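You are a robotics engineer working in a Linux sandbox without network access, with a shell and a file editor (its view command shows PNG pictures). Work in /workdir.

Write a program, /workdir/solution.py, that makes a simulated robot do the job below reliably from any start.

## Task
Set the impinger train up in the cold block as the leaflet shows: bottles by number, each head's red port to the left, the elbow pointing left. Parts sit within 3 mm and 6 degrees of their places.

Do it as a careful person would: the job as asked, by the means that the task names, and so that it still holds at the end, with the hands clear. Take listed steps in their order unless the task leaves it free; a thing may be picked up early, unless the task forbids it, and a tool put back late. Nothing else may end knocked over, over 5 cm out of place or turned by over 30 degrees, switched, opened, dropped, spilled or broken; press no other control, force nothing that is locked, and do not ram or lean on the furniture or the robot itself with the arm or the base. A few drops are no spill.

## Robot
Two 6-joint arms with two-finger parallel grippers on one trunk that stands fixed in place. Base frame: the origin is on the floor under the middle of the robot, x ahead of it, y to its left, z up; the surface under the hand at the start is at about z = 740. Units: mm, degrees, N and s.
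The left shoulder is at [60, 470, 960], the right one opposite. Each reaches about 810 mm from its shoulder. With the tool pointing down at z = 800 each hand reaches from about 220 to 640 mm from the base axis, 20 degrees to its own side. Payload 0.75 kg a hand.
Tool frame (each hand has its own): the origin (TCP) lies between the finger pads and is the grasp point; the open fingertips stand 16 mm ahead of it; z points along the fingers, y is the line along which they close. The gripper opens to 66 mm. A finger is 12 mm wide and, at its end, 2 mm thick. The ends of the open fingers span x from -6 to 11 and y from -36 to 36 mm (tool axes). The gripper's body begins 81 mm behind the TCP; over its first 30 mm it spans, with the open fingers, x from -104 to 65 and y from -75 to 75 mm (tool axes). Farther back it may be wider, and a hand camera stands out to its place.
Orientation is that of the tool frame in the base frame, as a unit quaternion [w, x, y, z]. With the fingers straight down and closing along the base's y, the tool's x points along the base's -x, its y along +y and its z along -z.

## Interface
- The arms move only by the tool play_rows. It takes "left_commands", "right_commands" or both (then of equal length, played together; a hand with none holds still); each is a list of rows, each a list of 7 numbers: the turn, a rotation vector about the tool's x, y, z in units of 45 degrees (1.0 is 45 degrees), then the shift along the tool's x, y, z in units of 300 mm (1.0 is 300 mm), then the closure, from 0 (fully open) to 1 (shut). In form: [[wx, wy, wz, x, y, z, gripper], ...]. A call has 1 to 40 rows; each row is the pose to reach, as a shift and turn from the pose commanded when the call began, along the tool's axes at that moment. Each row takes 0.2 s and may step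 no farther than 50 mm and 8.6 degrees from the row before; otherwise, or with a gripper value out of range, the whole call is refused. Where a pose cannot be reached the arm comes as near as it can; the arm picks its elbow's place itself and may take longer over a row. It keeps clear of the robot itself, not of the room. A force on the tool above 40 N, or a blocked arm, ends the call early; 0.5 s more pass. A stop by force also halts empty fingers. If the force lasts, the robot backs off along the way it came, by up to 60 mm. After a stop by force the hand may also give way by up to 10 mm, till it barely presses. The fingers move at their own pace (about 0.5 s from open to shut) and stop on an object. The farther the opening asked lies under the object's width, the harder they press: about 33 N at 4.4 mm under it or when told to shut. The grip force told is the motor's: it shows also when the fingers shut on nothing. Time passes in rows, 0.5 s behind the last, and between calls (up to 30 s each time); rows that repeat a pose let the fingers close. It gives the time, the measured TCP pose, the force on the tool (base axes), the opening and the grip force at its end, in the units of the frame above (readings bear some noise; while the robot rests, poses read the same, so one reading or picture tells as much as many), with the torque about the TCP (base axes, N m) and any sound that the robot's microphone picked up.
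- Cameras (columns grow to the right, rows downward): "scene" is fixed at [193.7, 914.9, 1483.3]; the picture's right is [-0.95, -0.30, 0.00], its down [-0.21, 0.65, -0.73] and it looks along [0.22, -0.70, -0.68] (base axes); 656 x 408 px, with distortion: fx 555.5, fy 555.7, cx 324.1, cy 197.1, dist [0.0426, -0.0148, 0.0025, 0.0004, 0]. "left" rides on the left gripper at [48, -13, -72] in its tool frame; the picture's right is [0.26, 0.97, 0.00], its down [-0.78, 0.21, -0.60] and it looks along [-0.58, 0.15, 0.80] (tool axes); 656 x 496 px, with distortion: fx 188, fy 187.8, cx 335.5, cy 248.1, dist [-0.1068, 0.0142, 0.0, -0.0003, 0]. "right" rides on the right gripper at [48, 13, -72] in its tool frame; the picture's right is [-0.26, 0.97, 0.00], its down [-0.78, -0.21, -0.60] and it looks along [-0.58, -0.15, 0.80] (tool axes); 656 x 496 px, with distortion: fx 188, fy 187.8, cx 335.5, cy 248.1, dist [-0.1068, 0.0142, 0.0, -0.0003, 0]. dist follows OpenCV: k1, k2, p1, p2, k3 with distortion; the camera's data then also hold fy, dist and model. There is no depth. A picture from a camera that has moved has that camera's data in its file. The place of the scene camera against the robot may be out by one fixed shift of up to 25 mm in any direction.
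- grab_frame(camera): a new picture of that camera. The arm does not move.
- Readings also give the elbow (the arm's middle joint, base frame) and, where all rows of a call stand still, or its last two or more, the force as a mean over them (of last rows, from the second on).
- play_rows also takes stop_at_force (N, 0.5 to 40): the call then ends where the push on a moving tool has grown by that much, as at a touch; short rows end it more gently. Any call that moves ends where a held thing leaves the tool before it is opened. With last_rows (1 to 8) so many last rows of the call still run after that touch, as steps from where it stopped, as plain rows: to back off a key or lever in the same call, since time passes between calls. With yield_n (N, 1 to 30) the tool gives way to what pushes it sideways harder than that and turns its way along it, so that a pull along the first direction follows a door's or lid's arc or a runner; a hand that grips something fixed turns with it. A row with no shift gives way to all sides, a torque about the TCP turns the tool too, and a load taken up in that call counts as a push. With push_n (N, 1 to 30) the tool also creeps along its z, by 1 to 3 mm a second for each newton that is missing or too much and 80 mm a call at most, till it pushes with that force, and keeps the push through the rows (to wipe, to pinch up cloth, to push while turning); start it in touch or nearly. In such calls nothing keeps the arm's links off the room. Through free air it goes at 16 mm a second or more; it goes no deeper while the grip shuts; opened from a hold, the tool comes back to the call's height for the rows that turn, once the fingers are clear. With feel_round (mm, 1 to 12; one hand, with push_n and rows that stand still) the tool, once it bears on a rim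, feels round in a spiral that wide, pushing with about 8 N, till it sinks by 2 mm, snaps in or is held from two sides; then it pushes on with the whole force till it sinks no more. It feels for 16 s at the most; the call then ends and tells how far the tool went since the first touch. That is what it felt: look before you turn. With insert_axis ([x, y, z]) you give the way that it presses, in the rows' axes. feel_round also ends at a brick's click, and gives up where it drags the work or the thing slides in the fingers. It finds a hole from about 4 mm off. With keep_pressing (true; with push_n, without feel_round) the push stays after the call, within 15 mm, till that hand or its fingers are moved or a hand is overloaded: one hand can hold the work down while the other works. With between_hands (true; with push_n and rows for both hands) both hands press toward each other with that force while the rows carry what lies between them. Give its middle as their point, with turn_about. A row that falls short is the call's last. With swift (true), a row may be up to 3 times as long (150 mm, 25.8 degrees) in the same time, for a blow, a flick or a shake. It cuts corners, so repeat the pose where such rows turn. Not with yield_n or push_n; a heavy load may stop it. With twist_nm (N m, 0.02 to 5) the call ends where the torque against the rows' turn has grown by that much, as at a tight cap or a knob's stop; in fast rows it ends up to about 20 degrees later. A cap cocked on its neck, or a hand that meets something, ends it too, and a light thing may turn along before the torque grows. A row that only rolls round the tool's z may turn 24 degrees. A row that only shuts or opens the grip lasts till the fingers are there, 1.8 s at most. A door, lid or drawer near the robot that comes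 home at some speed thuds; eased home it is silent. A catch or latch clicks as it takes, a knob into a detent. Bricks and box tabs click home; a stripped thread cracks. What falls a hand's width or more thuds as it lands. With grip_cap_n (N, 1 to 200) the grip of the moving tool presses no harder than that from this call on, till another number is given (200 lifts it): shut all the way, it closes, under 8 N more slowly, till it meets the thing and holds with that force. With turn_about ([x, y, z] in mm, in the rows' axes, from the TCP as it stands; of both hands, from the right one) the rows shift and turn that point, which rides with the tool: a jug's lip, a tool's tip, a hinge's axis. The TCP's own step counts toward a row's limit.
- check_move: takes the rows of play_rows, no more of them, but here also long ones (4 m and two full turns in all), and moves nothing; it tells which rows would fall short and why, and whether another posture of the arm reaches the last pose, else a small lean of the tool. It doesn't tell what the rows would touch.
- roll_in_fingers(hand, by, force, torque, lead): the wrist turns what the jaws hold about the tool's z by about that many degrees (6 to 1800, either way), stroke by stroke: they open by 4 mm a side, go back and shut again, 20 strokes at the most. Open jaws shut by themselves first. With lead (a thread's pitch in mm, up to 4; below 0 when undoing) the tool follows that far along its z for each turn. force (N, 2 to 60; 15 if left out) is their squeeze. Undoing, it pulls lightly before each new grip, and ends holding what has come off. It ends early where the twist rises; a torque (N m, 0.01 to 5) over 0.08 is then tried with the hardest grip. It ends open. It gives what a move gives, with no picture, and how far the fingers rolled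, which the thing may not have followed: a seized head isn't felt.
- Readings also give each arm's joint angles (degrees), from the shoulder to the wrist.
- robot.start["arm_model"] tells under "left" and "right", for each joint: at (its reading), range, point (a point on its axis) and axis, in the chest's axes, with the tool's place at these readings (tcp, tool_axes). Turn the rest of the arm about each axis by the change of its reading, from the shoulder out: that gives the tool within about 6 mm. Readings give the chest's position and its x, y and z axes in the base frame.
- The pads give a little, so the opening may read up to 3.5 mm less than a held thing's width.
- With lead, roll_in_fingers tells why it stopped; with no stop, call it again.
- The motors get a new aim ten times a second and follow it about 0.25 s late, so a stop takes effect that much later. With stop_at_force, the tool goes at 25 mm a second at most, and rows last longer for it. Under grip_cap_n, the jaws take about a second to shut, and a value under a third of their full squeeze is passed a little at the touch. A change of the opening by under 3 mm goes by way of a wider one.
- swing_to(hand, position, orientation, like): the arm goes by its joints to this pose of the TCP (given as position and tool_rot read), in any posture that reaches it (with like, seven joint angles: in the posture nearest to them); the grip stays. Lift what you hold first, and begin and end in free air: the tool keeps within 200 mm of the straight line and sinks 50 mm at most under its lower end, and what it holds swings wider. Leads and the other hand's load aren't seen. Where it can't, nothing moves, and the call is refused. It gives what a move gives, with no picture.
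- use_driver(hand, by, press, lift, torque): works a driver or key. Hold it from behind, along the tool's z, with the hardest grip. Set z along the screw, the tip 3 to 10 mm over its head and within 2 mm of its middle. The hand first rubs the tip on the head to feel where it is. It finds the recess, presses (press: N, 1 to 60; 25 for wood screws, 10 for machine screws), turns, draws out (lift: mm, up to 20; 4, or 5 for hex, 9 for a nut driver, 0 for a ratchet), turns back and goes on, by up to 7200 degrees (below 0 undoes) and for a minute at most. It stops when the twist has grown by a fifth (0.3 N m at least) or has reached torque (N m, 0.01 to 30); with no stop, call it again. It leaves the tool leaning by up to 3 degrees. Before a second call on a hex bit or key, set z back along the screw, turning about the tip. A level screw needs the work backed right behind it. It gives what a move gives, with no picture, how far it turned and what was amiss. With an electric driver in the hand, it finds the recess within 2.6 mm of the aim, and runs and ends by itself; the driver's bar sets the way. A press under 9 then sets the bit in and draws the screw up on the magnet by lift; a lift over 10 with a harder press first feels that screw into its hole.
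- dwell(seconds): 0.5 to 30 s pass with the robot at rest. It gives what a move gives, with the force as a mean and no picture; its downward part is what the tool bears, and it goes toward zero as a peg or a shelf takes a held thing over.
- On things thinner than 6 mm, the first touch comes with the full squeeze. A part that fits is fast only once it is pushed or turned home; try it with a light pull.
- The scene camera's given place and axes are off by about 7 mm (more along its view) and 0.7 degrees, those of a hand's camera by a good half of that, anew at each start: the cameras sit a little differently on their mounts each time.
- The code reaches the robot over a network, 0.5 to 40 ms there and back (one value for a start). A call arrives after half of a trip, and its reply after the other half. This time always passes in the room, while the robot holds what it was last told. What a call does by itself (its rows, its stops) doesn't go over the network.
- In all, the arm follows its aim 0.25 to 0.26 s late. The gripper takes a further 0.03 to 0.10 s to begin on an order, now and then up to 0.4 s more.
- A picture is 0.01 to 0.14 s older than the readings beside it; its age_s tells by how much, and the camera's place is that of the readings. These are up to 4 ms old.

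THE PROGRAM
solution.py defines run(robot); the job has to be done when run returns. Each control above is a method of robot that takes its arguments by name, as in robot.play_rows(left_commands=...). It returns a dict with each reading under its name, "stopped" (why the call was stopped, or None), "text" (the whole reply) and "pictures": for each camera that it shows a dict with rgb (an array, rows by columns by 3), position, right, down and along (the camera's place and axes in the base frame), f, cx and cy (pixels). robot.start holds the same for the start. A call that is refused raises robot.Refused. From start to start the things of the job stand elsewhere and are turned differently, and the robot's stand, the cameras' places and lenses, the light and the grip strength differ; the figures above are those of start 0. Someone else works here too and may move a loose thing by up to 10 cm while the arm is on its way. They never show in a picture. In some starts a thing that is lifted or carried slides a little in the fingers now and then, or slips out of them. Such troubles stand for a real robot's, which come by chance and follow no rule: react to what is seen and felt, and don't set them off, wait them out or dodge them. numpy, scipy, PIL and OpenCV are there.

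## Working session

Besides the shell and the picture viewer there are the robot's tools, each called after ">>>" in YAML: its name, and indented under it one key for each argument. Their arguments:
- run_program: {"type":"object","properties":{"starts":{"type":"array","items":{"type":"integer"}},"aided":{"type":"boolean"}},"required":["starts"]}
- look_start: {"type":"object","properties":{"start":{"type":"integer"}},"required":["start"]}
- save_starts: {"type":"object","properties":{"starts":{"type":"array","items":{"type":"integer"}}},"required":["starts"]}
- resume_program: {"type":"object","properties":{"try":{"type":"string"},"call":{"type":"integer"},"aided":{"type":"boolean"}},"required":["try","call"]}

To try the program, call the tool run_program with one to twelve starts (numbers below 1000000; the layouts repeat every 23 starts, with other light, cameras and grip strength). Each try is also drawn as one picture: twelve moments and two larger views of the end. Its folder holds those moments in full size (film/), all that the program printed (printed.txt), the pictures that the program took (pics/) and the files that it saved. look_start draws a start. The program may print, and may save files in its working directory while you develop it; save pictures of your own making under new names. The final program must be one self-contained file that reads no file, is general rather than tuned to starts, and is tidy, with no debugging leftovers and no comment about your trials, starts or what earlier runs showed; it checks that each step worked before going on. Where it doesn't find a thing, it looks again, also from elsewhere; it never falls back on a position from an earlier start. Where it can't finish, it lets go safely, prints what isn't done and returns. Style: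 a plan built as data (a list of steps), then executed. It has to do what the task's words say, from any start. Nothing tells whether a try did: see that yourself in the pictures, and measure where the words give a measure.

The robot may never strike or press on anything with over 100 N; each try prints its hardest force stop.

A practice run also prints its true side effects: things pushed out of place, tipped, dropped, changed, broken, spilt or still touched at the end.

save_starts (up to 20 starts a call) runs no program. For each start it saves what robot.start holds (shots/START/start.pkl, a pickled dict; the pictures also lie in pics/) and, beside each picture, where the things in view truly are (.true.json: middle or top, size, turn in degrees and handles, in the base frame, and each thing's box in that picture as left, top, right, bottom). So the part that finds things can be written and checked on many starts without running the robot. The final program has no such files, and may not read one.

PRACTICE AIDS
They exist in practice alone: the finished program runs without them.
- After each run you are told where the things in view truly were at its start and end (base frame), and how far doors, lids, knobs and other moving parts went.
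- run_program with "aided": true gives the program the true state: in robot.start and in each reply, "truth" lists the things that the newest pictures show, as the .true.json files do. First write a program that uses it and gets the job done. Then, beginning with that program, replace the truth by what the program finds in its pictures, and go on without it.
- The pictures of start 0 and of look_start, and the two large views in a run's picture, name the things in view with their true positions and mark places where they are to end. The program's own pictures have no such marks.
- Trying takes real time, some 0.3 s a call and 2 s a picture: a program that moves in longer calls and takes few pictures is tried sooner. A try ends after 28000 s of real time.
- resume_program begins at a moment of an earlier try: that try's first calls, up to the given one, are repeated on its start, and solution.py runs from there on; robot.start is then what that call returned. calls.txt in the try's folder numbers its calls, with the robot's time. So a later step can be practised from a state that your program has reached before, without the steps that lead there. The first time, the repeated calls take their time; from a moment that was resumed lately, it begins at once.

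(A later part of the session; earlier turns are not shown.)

```bash
cd /workdir && cat src/s93_job.py
```

```text
# ---------------------------------------------------------------- finding and checking things

class Scout:
    """Takes the arms about, and keeps track of where things are."""

    def __init__(self, robot, plan):
        self.plan, self.belief = plan, Belief()
        self.arms = Arms(robot, self.belief)
        self.eyes, self.planner = Eyes(self.arms, self.belief), Planner(self.arms, self.belief)
        self.block, self.held, self.lost_at = None, None, []
        self.confirmed = set()     # things that were checked from close by during this step

    def go(self, hand, goal, alone=True):
        """Takes an arm to a posture; unless they are to meet, the other arm makes way first."""
        if joint_room(goal) < -1:
            raise Trouble(f"the {hand} arm can't reach there")
        if alone:
            self.park(OTHER[hand])
        with self.planner.trying(hand, self.belief.tool(hand, goal)):
            self.arms.travel(hand, self.planner.path(hand, goal))

    def park(self, hand):
        parked = own_side(hand, *PARKED)
        if norm(self.belief.tool(hand)[:3, 3] - parked[:3, 3]) > 60:
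            self.go(hand, self.belief.posture(hand, parked), alone=False)

    def free_hands(self):
        return [hand for hand in HANDS if not self.held or hand != self.held.hand]

    def seated(self):
        return [step.thing for step in self.plan if step.thing]

    def loose(self, kinds=PARTS):
        """The parts that still lie or stand about."""
        return [t for t in self.belief.things if t.kind in kinds and not t.holder and t not in self.seated()]

    def middle(self, thing):
        return moved(self.belief.place(thing), thing.kind.shape.middle)

    def survey(self):
        """Finds the block and whatever else shows from above."""
        for sideways in (0, 50, -50):
            views, higher = [], 70 * bool(self.seated())
            for hand in self.free_hands():
                for x, y, z, *turns in SURVEY:
                    with contextlib.suppress(Trouble):
                        self.go(hand, self.belief.posture(hand, own_side(hand, x, y + sideways, z + higher, *turns)))
                        views.append(self.eyes.shoot(hand))
                self.park(hand)
            if not self.block or self.block.doubts >= DOUBTS:
                self.find_block(views)
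            if self.block in self.belief.things:
                self.eyes.review(views, self.loose() + self.eyes.of_kind(RACK) + self.eyes.of_kind(BOARD))
                self.eyes.find_all(views)
                if self.eyes.of_kind(RACK):
                    return
        if self.block not in self.belief.things:
            raise Trouble("the cold block is nowhere to be seen")

    def find_block(self, views):
        """Finds the block; if it has been moved, what sits in it has gone along."""
        old = self.block
        if old in self.belief.things:
            self.belief.remove(old)
        self.block = self.eyes.find_block(views) or old
        for thing in self.seated() if self.block is not old else ():
            thing.pose, thing.doubts = self.block.pose @ inverse(old.pose) @ thing.pose, 0
            self.belief.loosen(thing, variances(3, 2))

    def visits(self, point, count, holder=None):
        """Takes the free hands' cameras to places from which they see a point closely, and yields the hand at each.

        If a hand holds what is to be seen, it stays where it is.
        """
        for hand, goal in self.planner.viewpoints(point, count, self.free_hands(), holder):
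            try:
                self.go(hand, goal, not holder)
            except Trouble as trouble:
                print(f"left out a view: {trouble}")
            else:
                yield hand

    def search(self, kinds, most=40):
        """Looks closely for things of these kinds: where they were lost, by the rack, then all over the table."""
        spots = self.lost_at + [seed for merit, kind, seed in sorted(self.eyes.suspects, key=lambda s: -s[0])
                                if merit > 0.5 and kind in kinds][:3]
        spots += [moved(rack.pose, np.array([x, y, 20.0])) for rack in self.eyes.of_kind(RACK)
                  for x in (120, -100, 10) for y in (70 * np.sign(rack.pose[1, 1]),)]
        grid = [np.array([x, y, TABLE + 20]) for x in (340, 500, 660) for y in range(-640, 700, 160)]
        spots += sorted(grid, key=lambda p: norm(p - spots[0]) if spots else 0)
        for count, spot in enumerate(spots[:most]):
            self.eyes.area = WHOLE_TABLE if self.lost_at or count > 5 else WORKSPACE
            if count == len(self.lost_at) > 0 and any(map(self.eyes.lacking, kinds)):
                self.survey()
            if not any(map(self.eyes.lacking, kinds)):
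                break
            views = [self.eyes.shoot(hand) for hand in self.visits(spot, 3)]
            if views:
                self.eyes.review(views, self.loose())
                self.eyes.find_all(views, PARTS)
        self.lost_at = []

    def lose(self, thing):
        self.lost_at.insert(0, np.r_[self.middle(thing)[:2], TABLE + 25])
        self.eyes.vacated.append((thing.kind, self.middle(thing)))
        self.belief.remove(thing)
        for step in self.plan:
            if step.thing is thing:
                step.thing, step.done = None, False

    def confirm(self, thing, enough=1):
        """Looks at a thing from close by till enough views show it. False if they show it to be gone."""
        verdicts = []
        for hand in self.visits(self.middle(thing), enough + 2, thing.holder):
            verdicts.append(self.eyes.look(hand, [thing])[thing])
            if verdicts.count(True) >= enough:
                break
        self.confirmed.add(thing)
        there = verdicts.count(False) < max(1, 2 * verdicts.count(True))
        thing.doubts = 0 if there else thing.doubts
        return there

    def riders(self, step):
        """The steps whose parts sit on that of a step."""
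        return [above for above in self.plan if above.thing and any(below is step for below, _ in above.anchors)]

    def covered(self):
        """The parts on which others sit."""
        return [step.thing for step in self.plan if self.riders(step)]

    def settle_doubts(self):
        """Checks the things that pictures failed to show, and seeks anew those that are gone."""
        for thing in [self.block, *self.loose(), *self.seated()]:
            if thing.doubts >= DOUBTS and thing not in (*self.covered(), *self.confirmed) and not self.confirm(thing):
                print(f"the {thing.kind.name} is gone from where it was")
                if thing is self.block:
                    return self.survey()
                self.lose(thing)
        if self.lost_at:
            self.search(PARTS, 4)


# ---------------------------------------------------------------- handling things

class Handler(Scout):
    """Picks things up, passes them on and puts them down."""

    def __init__(self, robot, plan):
        super().__init__(robot, plan)
        self.way_back = {hand: [] for hand in HANDS}       # tool poses by which a hand gets into free air

    def withdraw(self, hand):
        while self.way_back[hand]:
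            self.arms.line(hand, self.way_back[hand][0], step=12)
            del self.way_back[hand][0]

    def back_off(self, hand):
        self.way_back[hand] = [self.belief.tool(hand) @ shift(z=-STAND_OFF)]
        self.withdraw(hand)

    def gripping(self, leg):
        return -6 < self.arms.width[leg.hand] - leg.grasp.hold.width < 3

    def doubt(self, thing, problem):
        """Breaks off for a closer look at a thing, unless it has just had one or others hide it."""
        if thing not in (*self.confirmed, *self.covered()):
            thing.doubts = DOUBTS
            raise Trouble(f"the {thing.kind.name} {problem}")

    def approach(self, leg, alone=True, short=0):
        """Comes at a thing along the fingers, looking twice on the way."""
        hand, thing = leg.hand, leg.thing
        planned, seen = self.belief.place(thing), False

        def tool(back):
            return self.belief.place(thing) @ leg.reach @ shift(z=-back)

        self.go(hand, self.belief.posture(hand, tool(STAND_OFF)), alone)
        self.arms.open_to(hand, leg.grasp.opening)
        self.way_back[hand] = [tool(STAND_OFF)]
        for back in (25, short):
            verdict = self.eyes.look(hand, [thing])[thing]
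            seen = seen or verdict
            if verdict is False or not (seen or back > short or thing.holder):
                self.doubt(thing, "is not to be seen where it was")
            distance, angle = difference(thing.kind, self.belief.place(thing), planned, thing.kind.shape.middle)
            if distance > 10 or angle > 12:
                raise Trouble(f"the {thing.kind.name} has moved")
            with self.planner.trying(hand, tool(0)):
                self.arms.line(hand, tool(back))
                self.arms.trim(hand, tool(back), np.zeros(3), (1.3, 2), 2.0, 4)

    def take(self, leg, alone=True):
        """Grips a thing."""
        hand, thing = leg.hand, leg.thing
        self.approach(leg, alone)
        with self.planner.trying(hand, self.belief.tool(hand)):
            self.arms.shut(hand, leg.grasp.hold.width)
            if not self.gripping(leg):
                self.arms.open_to(hand, leg.grasp.opening)
                self.unsettle(thing, 4, 8)
                self.doubt(thing, "has escaped the fingers")

    def unsettle(self, thing, mm, degrees):
        """Notes that a thing may have moved by about that much."""
        self.belief.loosen(thing, about(thing.pose, thing.kind.shape.middle, mm, degrees))
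        self.confirmed.discard(thing)

    def sweep(self, leg):
        """Rolls a pack that lies flat onto its long edge, or drags it to where that can be done."""
        hand, thing = leg.hand, leg.thing
        self.approach(leg, short=3)
        tools = thing.pose @ leg.reach @ leg.sweep[[*range(len(leg.sweep)), -1, -1]]
        with self.planner.trying(hand, tools[0]):
            self.arms.bear_along(hand, tools[:1], [13])
            self.arms.open_to(hand, leg.grasp.hold.width - 4)
            thing.pose, thing.doubts = tools[-1] @ inverse(leg.reach), DOUBTS
            thing.pose = thing.pose if lies_flat(thing) else stood(thing.pose)
            self.unsettle(thing, 6, 6)
            try:
                self.arms.bear_along(hand, tools[1:], [6] * len(tools) if lies_flat(thing) else np.minimum(np.linspace(27, 2, len(tools) - 1), 13))
            finally:
                self.arms.play(hand, [self.belief.reading[hand] - SAG])
                self.arms.open_to(hand, OPENING)
                self.way_back[hand] = list(shift(z=12) @ self.belief.tool(hand) @ shifts(np.outer((0, -STAND_OFF), Z)))
            self.withdraw(hand)
            if not self.confirm(thing, 2):
                self.lose(thing)
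                raise Trouble(f"the {thing.kind.name} has not gone along with the fingers")

    def hold(self, leg):
        """Notes that a thing now goes with a hand, whose fingers have squared and centred it."""
        thing, point = leg.thing, np.array(leg.grasp.hold.point, float)
        self.belief.hand_to(thing, leg.hand)
        skew = squaring([leg.grasp.hold], thing.pose[None, 1, :3])[0]
        thing.pose = thing.pose @ shift(*point) @ pose_of(np.r_[0, 0, 0, -skew]) @ shift(*-point)
        thing.pose = shift(y=-moved(thing.pose, point)[1]) @ thing.pose
        self.belief.loosen(thing, about(thing.pose, point, 1 + norm(skew) / 10, 3 + norm(skew) / 3))
        self.held, self.way_back[leg.hand], thing.doubts = leg, [], 0
        self.confirmed.discard(thing)

    def check_hold(self, watched=()):
        """Looks at the held thing, and at what else is watched, and notes how it sits in the fingers."""
        leg = self.held
        verdicts = self.eyes.look(leg.hand, watched)
        if not self.gripping(leg):
            raise Trouble(f"the {leg.thing.kind.name} has slipped")
        if verdicts[leg.thing] is False:
            self.doubt(leg.thing, "doesn't sit in the fingers as it did")
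        leg.grasp = Grasp(inverse(leg.thing.pose), leg.grasp.hold)
        return verdicts

    def pick_up(self, leg):
        if lies_flat(leg.thing):
            return self.sweep(leg)
        self.take(leg)
        self.hold(leg)
        for step in self.plan:
            if step.thing is leg.thing:
                step.thing, step.done = None, False
        self.way_back[leg.hand] = list(shifts(leg.way_out) @ self.belief.tool(leg.hand))
        self.withdraw(leg.hand)
        self.check_hold()

    def hand_over(self, leg):
        giver, before = self.held, self.held.grasp.pose
        self.go(giver.hand, self.belief.posture(giver.hand, leg.offer))
        self.check_hold()
        if not alike(giver.grasp.pose, before):
            raise Trouble(f"the {leg.thing.kind.name} has slid in the fingers")
        self.take(leg, alone=False)
        self.hold(leg)
        self.arms.open_to(giver.hand, giver.grasp.opening)
        self.back_off(giver.hand)
        self.check_hold()

    def let_go(self, opening, mm=1.5, degrees=2.5):
        """Opens the fingers and backs off; the thing may settle by about mm and degrees."""
        hand, thing = self.held.hand, self.held.thing
        self.arms.open_to(hand, opening)
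        self.held = None
        self.belief.hand_to(thing, None)
        self.unsettle(thing, mm, degrees)
        self.back_off(hand)

    def put_down(self):
        """Lays the held thing, if there is one, on a free spot of the table."""
        if not self.held:
            return
        hand, thing = self.held.hand, self.held.thing
        tool, opening = self.planner.resting_place(self.held)
        self.go(hand, self.belief.posture(hand, shift(z=60) @ tool))
        self.way_back[hand] = [shift(z=60) @ tool]
        self.arms.line(hand, tool)
        self.arms.trim(hand, tool, thing.pose[:3, 3], (5, 2), 2, 3)
        self.let_go(opening, 4, 10)
        if not self.eyes.look(hand, [thing])[thing]:
            thing.doubts = DOUBTS

    def set_in(self, step):
        """Takes the held part down its way in and lets go; on later tries it is pressed a little."""
        hand, thing, kind = self.held.hand, self.held.thing, step.kind
        below = [(anchor.thing if anchor else self.block) for anchor, _ in step.anchors]
        _, (drop, lean), turn, opening = self.planner.placing(
            hand, self.held.grasp, kind, seat_of(step, self.block), self.planner.room())

        def part(x, z):
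            return seat_of(step, self.block) @ shift(x, 0, z) @ spin(0, lean) @ spin(2, turn)

        def tool(x, z):
            return part(x, z) @ inverse(thing.pose)

        self.go(hand, self.belief.posture(hand, tool(*kind.way_in[0])))
        for station in kind.way_in:
            before = thing.pose
            if station is not kind.way_in[0]:
                self.arms.line(hand, tool(*station))
                self.arms.trim(hand, tool(*station), thing.pose[:3, 3], (1.5, 3.5), 1.5, 3)
            self.way_back[hand].insert(0, tool(*station))
            verdicts = self.check_hold(below)
            for base in below:
                if verdicts[base] is False:
                    self.doubt(base, "is not to be seen where it was")
            if not alike(inverse(thing.pose), inverse(before)):
                raise Trouble(f"the {kind.name} has slid in the fingers")
        step.tries += 1
        home, rim = part(0, drop), kind.way_in[-1][1] - HOVER - drop
        with self.planner.trying(hand, tool(0, drop)):
            try:
                self.sink_in(hand, thing, tool(0, drop), rim, below == [self.block] or step.tries > 2)
            finally:
                self.jostled(below)
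            self.arms.press(hand, 4 * (step.tries > 2 and not drop), thing.pose[:3, 3])
            self.check_hold(below)
            angle = difference(kind, self.belief.place(thing), home)[1]
            if (self.belief.place(thing) - home)[2, 3] > max(rim - 3, 6) or angle > 25:
                raise Trouble(f"the {kind.name} has caught on the rim")
        step.thing = thing
        self.let_go(opening, 1.5, 2.5 + angle / 2)
        if drop:
            thing.pose = seat_of(step, self.block) @ spin(2, turn)
        return self.eyes.look(hand, [thing])[thing]

    def jostled(self, things):
        """Notes that seated parts may have been shifted and turned a little."""
        for thing in things:
            if thing is not self.block:
                self.belief.loosen(thing, variances((0.3, 0.3, 0.05), (0.2, 0.2, 2)))

    def sink_in(self, hand, thing, home, rim, may_feel):
        """Lines a part up over its place and lets it sink past the rim, which lies that far above home."""
        focus = thing.pose[:3, 3]

        def height():
            return -self.arms.miss(hand, home, focus)[2]

        drift = self.arms.sinking(hand, focus)[0]
        if self.arms.trim(hand, shift(*(rim * Z - HOVER * drift)) @ home, focus, (0.6, 3.5), 1.2, 10, 0.9) > 2:
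            self.arms.command[hand] = None
            raise Trouble(f"the {thing.kind.name} can't be lined up")
        self.arms.sink(hand, focus, height() - rim + 7)
        if height() > rim - 3 and may_feel:
            self.arms.feel(hand, 10, 4)
        if height() > rim - 3 or norm(self.arms.miss(hand, home, focus)[:2]) > 7:
            raise Trouble(f"the {thing.kind.name} didn't go in")
        self.arms.line(hand, shift(z=-2) @ home, step=5)

    def straighten(self, thing, turn):
        """Turns a part about the vertical where it sits."""
        room = self.planner.room([thing])
        picks = [(cost + 3 * leg.grasp.hold.flaw + 4 * (thing.pose @ leg.reach)[2, 2], leg)
                 for hand in HANDS for leg, cost, _ in self.planner.picks(thing, hand, room)]
        if not picks:
            raise Trouble(f"found no way to turn the {thing.kind.name}")
        leg = min(picks, key=lambda pick: pick[0])[1]
        try:
            self.take(leg)
            self.arms.roll(leg.hand, turn)
            thing.pose = thing.pose @ spin(2, turn)
        finally:
            self.jostled(self.seated())
            self.arms.open_to(leg.hand, leg.grasp.opening)
        self.withdraw(leg.hand)

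    def get_clear(self, hand):
        """Brings a hand into free air; if it is stuck, it lets go and tries other ways."""
        for _ in range(2):
            with contextlib.suppress(Trouble):
                return self.withdraw(hand)
        tool = self.belief.tool(hand)
        self.planner.failures.append((hand, tool))
        with contextlib.suppress(Trouble):
            if self.held and self.held.hand == hand:
                self.held.thing.doubts = DOUBTS
                return self.let_go(self.held.grasp.opening, 4, 10)
            return self.back_off(hand)
        self.way_back[hand] = []
        self.arms.line(hand, shift(z=STAND_OFF) @ tool)

    def recover(self):
        """Gets the hands clear and finds out what has become of the held thing."""
        for hand in HANDS:
            self.get_clear(hand)
        if not self.held:
            return
        leg, thing = self.held, self.held.thing
        self.arms.shut(leg.hand, 0)
        if self.arms.width[leg.hand] < 2.5:
            self.held = None
            self.lose(thing)
        elif thing.doubts or not self.gripping(leg) or not self.eyes.look(leg.hand)[thing]:
            self.go(leg.hand, self.belief.posture(leg.hand, own_side(leg.hand, *SHOWING)))
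            self.belief.loosen(thing, about(thing.pose, np.array(leg.grasp.hold.point), 4, 12))
            if self.confirm(thing, 2):
                point = moved(inverse(thing.pose), np.array([PAD_X, 0, 6.0]))
                changed = Hold(point, Z, self.arms.width[leg.hand] + 1, flaw=9)
                leg.grasp = Grasp(inverse(thing.pose), leg.grasp.hold if self.gripping(leg) else changed)
            else:
                self.put_down()


# ---------------------------------------------------------------- carrying out the plan

class Job(Handler):
    """Carries out the steps of a plan, and looks after each one."""
    ATTEMPTS, ROUNDS = 12, 4
    HARD, WORTH_IT = 5.0, 2.5      # the cost from which a pick is hard, and the gain for which a thing is put aside

    def make_room(self, things, seat):
        """The legs of a way for one of the things; what makes it hard is put aside first."""
        for _ in range(3):
            cost, legs = self.planner.route(things, seat)
            if cost < self.HARD + (0 if seat is None else 3 * HANDOVER_COST):
                break
            places, gains = [self.middle(t) for t in things] + ([] if seat is None else [seat[:3, 3]]), []
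            for other in self.loose() + (self.seated() if np.isinf(cost) else []):
                if other not in (*things, *self.covered()) and norm(self.middle(other) - np.array(places), axis=1).min() < 170:
                    with self.planner.supposing([other]):
                        gain = min(cost, 60) - self.planner.route(things, seat)[0] - 5 * (other.pose[2, 3] > TABLE + 40)
                    price, way = self.planner.route([other], None) if gain > self.WORTH_IT else (np.inf, [])
                    gains.append((gain - price - 10 * (other in self.seated()), way))
            gain, way = max(gains, key=lambda g: g[0], default=(0, []))
            if gain < self.WORTH_IT:
                break
            self.pick_up(way[0])
            self.put_down()
        else:
            legs = self.planner.route(things, seat)[1]
        return legs

    def hemmed_in(self, thing):
        """Whether the parts that are set in before a thing will make it much harder to get at."""
        if norm(self.middle(thing) - self.middle(self.block)) > 300:
            return False
        before = self.plan[:max(i for i, step in enumerate(self.plan) if step.kind is thing.kind)]
        others = [other for other in self.loose() if other is not thing]
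        with self.planner.supposing(others):
            with self.planner.supposing((), [(step.kind.shape, nominal_seat(step, self.block)) for step in before]):
                later = self.planner.route([thing], None)[0]
            return later > self.HARD and later > self.planner.route([thing], None)[0] + self.WORTH_IT

    def clear_the_way(self):
        """Puts aside the parts that the train would hem in."""
        for thing in self.loose():
            if thing in self.belief.things and self.hemmed_in(thing):
                for leg in self.make_room([thing], None):
                    self.pick_up(leg)
                    self.put_down()

    def heed_sockets(self):
        """Notes how the heads whose ports are hidden are turned, from the two sockets that sit on each."""
        for step in self.plan:
            if step.thing and len(self.riders(step)) == 2:
                ends = [moved(inverse(step.thing.pose) @ above.thing.pose, np.outer(above.kind.sockets, X)) for above in self.riders(step)]
                red, blue = sorted((min(points, key=norm) for points in ends), key=lambda point: point[0])
                step.thing.pose = step.thing.pose @ spin(2, np.degrees(np.arctan2(*(blue - red)[1::-1])))

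    def faults(self, step):
        """Whether a step's part is out of its place, and by how much it is to be turned there."""
        self.heed_sockets()
        seat, turns = seat_of(step, self.block), len(step.kind.turns)
        twist = (twist_in(step.thing.pose, seat) + 180 / turns) % (360 / turns) - 180 / turns
        distance = min(norm((step.thing.pose - place)[:3, 3]) for place in (seat, nominal_seat(step, self.block)))
        astray = distance > 2.7 or angle_between(step.thing.pose[:3, 2], Z) > 6 or (turns == 2 and abs(twist) > 5)
        twisted = turns == 1 and abs(twist) > 4.2 and len(self.riders(step)) != 1
        return astray and not self.riders(step), -twist * twisted

    def accept(self, step, seen):
        """Checks a part that is in its place, from close by if it seems amiss, and notes the step as done."""
        thing, step.done = step.thing, False
        if not seen or any(self.faults(step)):
            self.belief.loosen(thing, variances(1, 2))
            if not self.confirm(thing, 3) and thing not in self.covered():
                self.lose(thing)
                raise Trouble(f"the {step.kind.name} is not in its place")
            if any(self.faults(step)):
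                raise Trouble(f"the {step.kind.name} doesn't sit right")
        step.done, self.confirmed, self.planner.failures = True, set(), []

    def do(self, step):
        """Brings a part to its place, planning anew each time that it has changed hands."""
        if self.held and self.held.thing.kind is not step.kind:
            self.put_down()
        self.settle_doubts()
        if step is not self.undone()[0]:
            return None
        if step.thing and not self.faults(step)[0]:
            if self.faults(step)[1]:
                self.straighten(step.thing, self.faults(step)[1])
            return self.accept(step, False)
        if not self.held:
            if not step.thing and not self.loose([step.kind]):
                self.search([step.kind])
            things = [step.thing] if step.thing else self.loose([step.kind])
            if not things:
                raise Trouble(f"no {step.kind.name} is to be seen")
            for thing in () if step.thing else things:
                if difference(step.kind, thing.pose, seat_of(step, self.block))[0] < 8:
                    step.thing = thing
                    return self.accept(step, False)
            legs = self.make_room(things, seat_of(step, self.block))
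            if not legs:
                for thing in things:
                    if not self.confirm(thing, 2):
                        self.lose(thing)
                raise Trouble(f"found no way to bring the {step.kind.name} to its place")
            self.pick_up(legs[0])
            if not self.held:
                return None
        for _ in range(5):
            legs = self.planner.route([self.held.thing], seat_of(step, self.block), self.held)[1]
            if len(legs) == 1:
                return self.accept(step, self.set_in(step))
            if not legs:
                break
            self.hand_over(legs[1])
        self.put_down()
        raise Trouble(f"found no good grasp on the {step.kind.name}")

    def persist(self, title, action):
        """Does something, and tries it anew after each trouble."""
        for count in range(self.ATTEMPTS):
            try:
                if count:
                    self.recover()
                return action()
            except Exception as trouble:
                print(f"{title}: {trouble}")
        raise Trouble(f"gave up on this: {title}")

    def prepare(self):
        self.put_down()
        if not self.block:
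            for hand in sorted(HANDS, key=lambda h: -SIDE[h] * self.belief.tool(h)[1, 3]):
                self.arms.swing(hand, posture(hand, own_side(hand, *PARKED)))
            self.survey()
            self.search(PARTS, 6)
        self.settle_doubts()
        self.clear_the_way()

    def inspect(self):
        """Looks the whole train over from close by; a part that is amiss counts as not done."""
        self.jostled(self.seated())
        seen = set()
        for x in (-80, 80):
            for hand in self.visits(moved(self.block.pose, np.array([x, WELLS[0][1], 125])), 2):
                seen |= {thing for thing, verdict in self.eyes.look(hand).items() if verdict}
        self.settle_doubts()
        for step in reversed(self.plan):
            try:
                if step.thing:
                    self.accept(step, step.thing in seen or step.thing in self.covered())
            except Trouble as trouble:
                print(f"{step.title}: {trouble}")

    def undone(self):
        return [step for step in self.plan if not step.done]

    def run(self):
        self.persist("get ready", self.prepare)
        for _ in range(self.ROUNDS):
            for _ in range(2 * len(self.plan)):
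                for step in self.undone()[:1]:
                    self.persist(step.title, functools.partial(self.do, step))
            self.persist("look the train over", self.inspect)
            if not self.undone():
                break

    def leave(self):
        """Lays down whatever is still held, and takes both hands out of the way."""
        for _ in range(3):
            with contextlib.suppress(Trouble):
                self.recover()
                self.put_down()
                break
        for hand in HANDS:
            with contextlib.suppress(Trouble):
                self.park(hand)


def run(robot):
    job = Job(robot, build_plan())
    try:
        job.run()
    except Trouble as trouble:
        print(trouble)
    finally:
        job.leave()
        print("\n".join(f"not done: {step.title}" for step in job.undone()) or "the train is set up")
```

```bash
cd /workdir && cat src/s90_room.py src/s92_plan.py
```

```text
# ---------------------------------------------------------------- room to move

FINE, COARSE, FAR = 3.0, 8.0, 25.0
STAND_EDGE = (190.0, 845.0)    # x and z of the top front edge of the robot's stand
BENCH, CLUTTER_TOP = (-690.0, 800.0), 940.0    # the ys beyond which other people's things stand, and up to what height


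class Room:
    """Obstacles as points on their skins. Gaps to them count up to FAR."""

    def __init__(self, bodies):
        self.points = {spacing: np.vstack([np.zeros((0, 3))] + [
            moved(pose, shape.skin(spacing if shape.size < 120 or spacing == COARSE else 5.0)[0])
            for shape, pose in bodies]) for spacing in (FINE, COARSE)}

    def tree(self):
        return KDTree(self.points[COARSE])

    def gap(self, shape, poses, spacing=FINE):
        """The least distance from the shape to the obstacles, for each of its poses."""
        points, gaps = self.points[spacing], np.full(len(poses), FAR)
        if len(poses):
            centres = moved(poses, shape.middle[None])[:, 0]
            reach, half = shape.size + FAR, shape.high - shape.middle + FAR
            points = points[((points > centres.min(0) - reach) & (points < centres.max(0) + reach)).all(1)]
            for i, pose in enumerate(inverse(poses)):
                local = moved(pose, points)
                beyond = np.abs(local - shape.middle) > half
                near = local[~(beyond[:, 0] | beyond[:, 1] | beyond[:, 2])]
                if len(near):
                    gaps[i] = min(FAR, shape.distance(near).min())
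        return gaps

    def rough_palm_gaps(self, tools):
        """About how far the palm is from the obstacles at each tool pose."""
        distances = self.tree.query(moved(tools, PALM_BALLS[:, :3]), distance_upper_bound=60)[0]
        return (distances - PALM_BALLS[:, 3]).min(1)

    def finger_gaps(self, tools, opening):
        fingers = finger_bulk(round(opening))
        return np.minimum(self.gap(fingers, tools), over_table(fingers, tools) + 4)

    def arm_gaps(self, hand, postures, tools, opening):
        """The fingers' gaps and those of the rest of the arm, the table included."""
        rest = [self.gap(PALM[hand], tools, COARSE), over_table(PALM[hand], tools), off_bounds(hand, tools),
                self.gap(FOREARM, link_frames(hand, postures)[2], COARSE)]
        return self.finger_gaps(tools, opening), np.min(rest, 0)


def over_table(shape, poses):
    points = shape.skin(COARSE)[0] if shape.rods else np.vstack([corners for corners, _ in shape.hulls])
    return (poses[:, 2, :3] @ points.T).min(1) + poses[:, 2, 3] - TABLE


def off_bounds(hand, tools):
    """How far a hand keeps from the foot of its own arm, from the stand that bears it and from the next benches."""
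    points = moved(tools, np.vstack([PALM[hand].skin(40.0)[0], 16 * Z]))
    foot, stand, (_, y, z) = points - SHOULDER[hand], points[..., ::2] - STAND_EDGE, np.moveaxis(points, -1, 0)
    return np.min([np.maximum(norm(foot[..., :2], axis=-1) - 125, foot[..., 2] - 70), stand.max(-1),
                   np.maximum(np.minimum(y - BENCH[0], BENCH[1] - y), z - CLUTTER_TOP)], (0, 2))


def strain(postures):
    """The cost of coming near the joints' limits."""
    room = joint_room(postures)
    return np.where(room < 1, np.inf, 3 * np.maximum(1 - room / 18, 0) ** 2)


def tightness(gaps, scale):
    """The cost of a gap to an obstacle."""
    return np.where(gaps < -4, np.inf, 4 * np.exp(-np.maximum(gaps, -4) / scale))


# ---------------------------------------------------------------- grasps

SQUEEZE = 1.1                  # how far closed fingers may seem to reach into what they hold
WIDE, NARROW = 14.0, 7.0       # by how much the fingers open beyond the width of what they take


@dataclass(eq=False)
class Grasp:
    pose: np.ndarray           # of the tool in the thing's frame
    hold: Hold
    spare: float = WIDE

    @property
    def opening(self):
        return min(self.hold.width + self.spare, OPENING)


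class Grasps:
    """All ways in which a hand can hold a kind of thing."""

    def __init__(self, kind):
        self.all, margins, skin = [], [], Room([(kind.shape, np.eye(4))])
        for hold in kind.holds:
            frame = shift(*hold.point)
            frame[:3, :3] = frame_along(hold.axis)
            closings = spin(2, np.arange(0, 360, 15)) if hold.round else spin(0, (90, -90))
            poses = (frame @ closings)[:, None] @ spin(1, np.arange(0, 360, 15)) @ shift(-PAD_X, 0, -hold.depth)
            poses = poses.reshape(-1, 4, 4)
            poses = poses[skin.gap(finger_bulk(round(hold.width)), poses) > -SQUEEZE]
            poses = poses[skin.gap(finger_bulk(round(hold.width + NARROW)), poses @ shift(z=-12)) > 1.5]
            poses = poses[np.minimum(*(skin.gap(PALM[hand], poses, COARSE) for hand in HANDS)) > 3]
            self.all += [Grasp(pose, hold) for pose in poses]
            margins += list(np.min([skin.gap(finger_bulk(round(hold.width + 3)), poses @ shift(x, 0, 1.5)) for x in (-1.5, 1.5)], 0))
        self.poses = np.array([grasp.pose for grasp in self.all])
        self.widths = np.array([grasp.hold.width for grasp in self.all])
        self.flaws = np.array([grasp.hold.flaw for grasp in self.all])
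        self.risks = np.array([grasp.hold.risk for grasp in self.all]) + 1.5 * np.maximum(0.5 - np.array(margins), 0)
        tree = KDTree(self.poses.reshape(-1, 16))
        matches = [tree.query((spin(2, turn) @ self.poses).reshape(-1, 16)) for turn in kind.turns]
        self.twins = np.array([np.where(miss < 0.01, twin, np.arange(len(twin))) for miss, twin in matches])


def squaring(holds, closing):
    """The turns (rotation vectors) that bring closing lines square to holds, all in the thing's frame."""
    axes, rounds = np.array([h.axis for h in holds]), np.array([h.round for h in holds])
    along_axis = (closing * axes).sum(1, keepdims=True) * axes
    square = np.where(rounds[:, None], closing - along_axis, along_axis)
    return unit(np.cross(closing, square)) * angle_between(closing, square)[:, None]


def askew(holds, poses, spread, rng, plumb):
    """Tool poses at holds, turned at random from the given ones.

    Returns them, what they become as the closing fingers square the thing, and their costs.
    A thing turns most readily about the plumb line, if that is given.
    """
    points, depths = np.array([h.point for h in holds]), np.array([h.depth for h in holds])
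    slips = np.c_[rng.uniform(-3, 3, len(holds)), 0 * depths, rng.uniform(0, 1, len(holds)) ** 2 * (12 - depths)]
    turned = poses @ poses_of(np.c_[0 * slips, rng.normal(0, spread, slips.shape)])
    turned[:, :3, 3] = 0
    skews = squaring(holds, turned[:, :3, 1])
    swivel = np.abs(skews @ plumb)
    tilt = np.sqrt(np.maximum((skews ** 2).sum(1) - swivel ** 2, 0))
    turned = turned @ shifts(-slips - np.c_[0 * depths + PAD_X, 0 * depths, depths])
    costs = np.where((swivel < 45) & (tilt < 20), swivel / 15 + (tilt / 9) ** 2 + norm(slips, axis=1) / 8, np.inf)
    return shifts(points) @ turned, shifts(points) @ poses_of(np.c_[0 * skews, skews]) @ turned, costs


def clear_of(itself, grasp, reach):
    """Whether a hand comes at a grasp without touching the thing, and then has it between the pads alone."""
    coming = reach @ shifts(np.outer((0, -12), Z))
    return (itself.gap(finger_bulk(round(grasp.opening)), coming).min() > 1.5
            and itself.gap(finger_bulk(round(grasp.hold.width)), grasp.pose[None])[0] > -SQUEEZE
            and min(itself.gap(PALM[hand], reach[None], COARSE)[0] for hand in HANDS) > 3)


# Balls (x, y, z, radius) that roughly fill a finger, with y counted from its pad, and the rest of a hand.
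FINGER_BALLS = np.array([(3, 2, 11, 4), (3, 4, 0, 7), (2, 7, -14, 10), (1, 10, -30, 14), (1, 14, -52, 19)], float)
PALM_BALLS = np.array([(0, -55, -86, 24), (0, 0, -86, 24), (0, 55, -86, 24), (48, 0, -82, 21), (-50, 0, -107, 30),
                       (-97, 0, -107, 30), (-10, 0, -140, 38)], float)


def hand_balls(grasps):
    """Centres, in the thing's frame, and radii of the balls that fill the hand in each grasp."""
    finger = FINGER_BALLS + np.array([(0, (g.hold.width + NARROW) / 2, 0, 0) for g in grasps])[:, None]
    balls = np.concatenate([finger, finger * (1, -1, 1, 1), np.tile(PALM_BALLS, (len(grasps), 1, 1))], 1)
    return moved(np.array([g.pose for g in grasps]), balls[..., :3]).astype(np.float32), balls[0, :, 3].astype(np.float32)


def rough_gaps(givers, takers):
    """About how far apart two hands are on one thing, for every pair of their grasps."""
    (first, radii), (second, _) = hand_balls(givers), hand_balls(takers)
    gaps = np.full((len(givers), len(takers)), FAR, np.float32)
    for i, j in itertools.product(range(len(radii)), repeat=2):
        square = (first[:, i] ** 2).sum(1)[:, None] + (second[:, j] ** 2).sum(1) - 2 * first[:, i] @ second[:, j].T
        gaps = np.minimum(gaps, np.sqrt(np.abs(square)) - radii[i] - radii[j])
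    return gaps


@functools.lru_cache(maxsize=None)
def grasps_of(kind):
    return grasps_of(BOTTLES[0]) if kind in BOTTLES[1:] else Grasps(kind)


def offers(hand):
    """Tool poses in which a hand may hold a thing out to the other one."""
    places = [(x, y, z) for x, z in ((420, 900), (400, 1000)) for y in (-100, 0, 100)] + [(330, 0, 1000), (400, 0, 1070)]
    poses = np.array([own_side(hand, *place, heading, pitch, roll) for place in places for heading in (-45, -70, -95)
                      for pitch in (15, 40, 65, 90) for roll in range(0, 360, 30)])
    return poses[joint_room(posture(hand, poses)) > 12]


OFFERS = {hand: offers(hand) for hand in HANDS}


# ---------------------------------------------------------------- the plan

@dataclass(eq=False)
class Step:
    """A part goes onto its anchors, each a point on the block or on the part of an earlier step."""
    title: str
    kind: Kind
    anchors: list
    thing: Thing = None        # the part that has been set there
    tries: int = 0
    done: bool = False


def build_plan():
    red_port, blue_port = (-PORT_X, 0, CAP_HEIGHT), (PORT_X, 0, CAP_HEIGHT)
    packs = [Step(f"ice pack into slot {i + 1}", ICE_PACK, [(None, (*slot, BLOCK_FLOOR))]) for i, slot in enumerate(SLOTS)]
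    bottles = [Step(f"bottle {i + 1} into well {i + 1}", kind, [(None, (*well, BLOCK_FLOOR))])
               for i, (kind, well) in enumerate(zip(BOTTLES, WELLS))]
    heads = [Step(f"head onto bottle {i + 1}", HEAD, [(below, (0, 0, BOTTLE_HEIGHT))]) for i, below in enumerate(bottles)]
    bridges = [Step(f"bridge from head {i + 1} to head {i + 2}", BRIDGE, [(heads[i], blue_port), (heads[i + 1], red_port)])
               for i in range(3)]
    return packs + bottles + heads + bridges + [Step("elbow onto head 1", ELBOW, [(heads[0], red_port)]),
                                                Step("drying tube onto head 4", DRYER, [(heads[3], blue_port)])]


def twist_in(pose, frame):
    """By how much a pose is turned about a frame's z."""
    gap = inverse(frame) @ pose
    return np.degrees(np.arctan2(gap[1, 0], gap[0, 0]))


def seat_of(step, block):
    """The pose that a step's part is to have: on its anchors, in line with them or with the block.

    A head that is a little twisted counts as straight, so that what goes onto it turns it back.
    """
    bases = [(below.thing if below else block).pose for below, _ in step.anchors]
    points = np.array([moved(base @ spin(2, np.clip(-twist_in(base, block.pose), -3, 3)), np.array(point))
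                       for base, (_, point) in zip(bases, step.anchors)])
    line = points[-1] - points[0] if len(points) > 1 else block.pose[:3, 0]
    return shift(*points.mean(0)) @ spin(2, np.degrees(np.arctan2(line[1], line[0])))


def nominal_seat(step, block):
    """The same by the block alone, as if every part below it sat perfectly."""
    points = [moved(nominal_seat(below, block) if below else block.pose, np.array(point)) for below, point in step.anchors]
    return shift(*np.mean(points, 0) - block.pose[:3, 3]) @ block.pose
```

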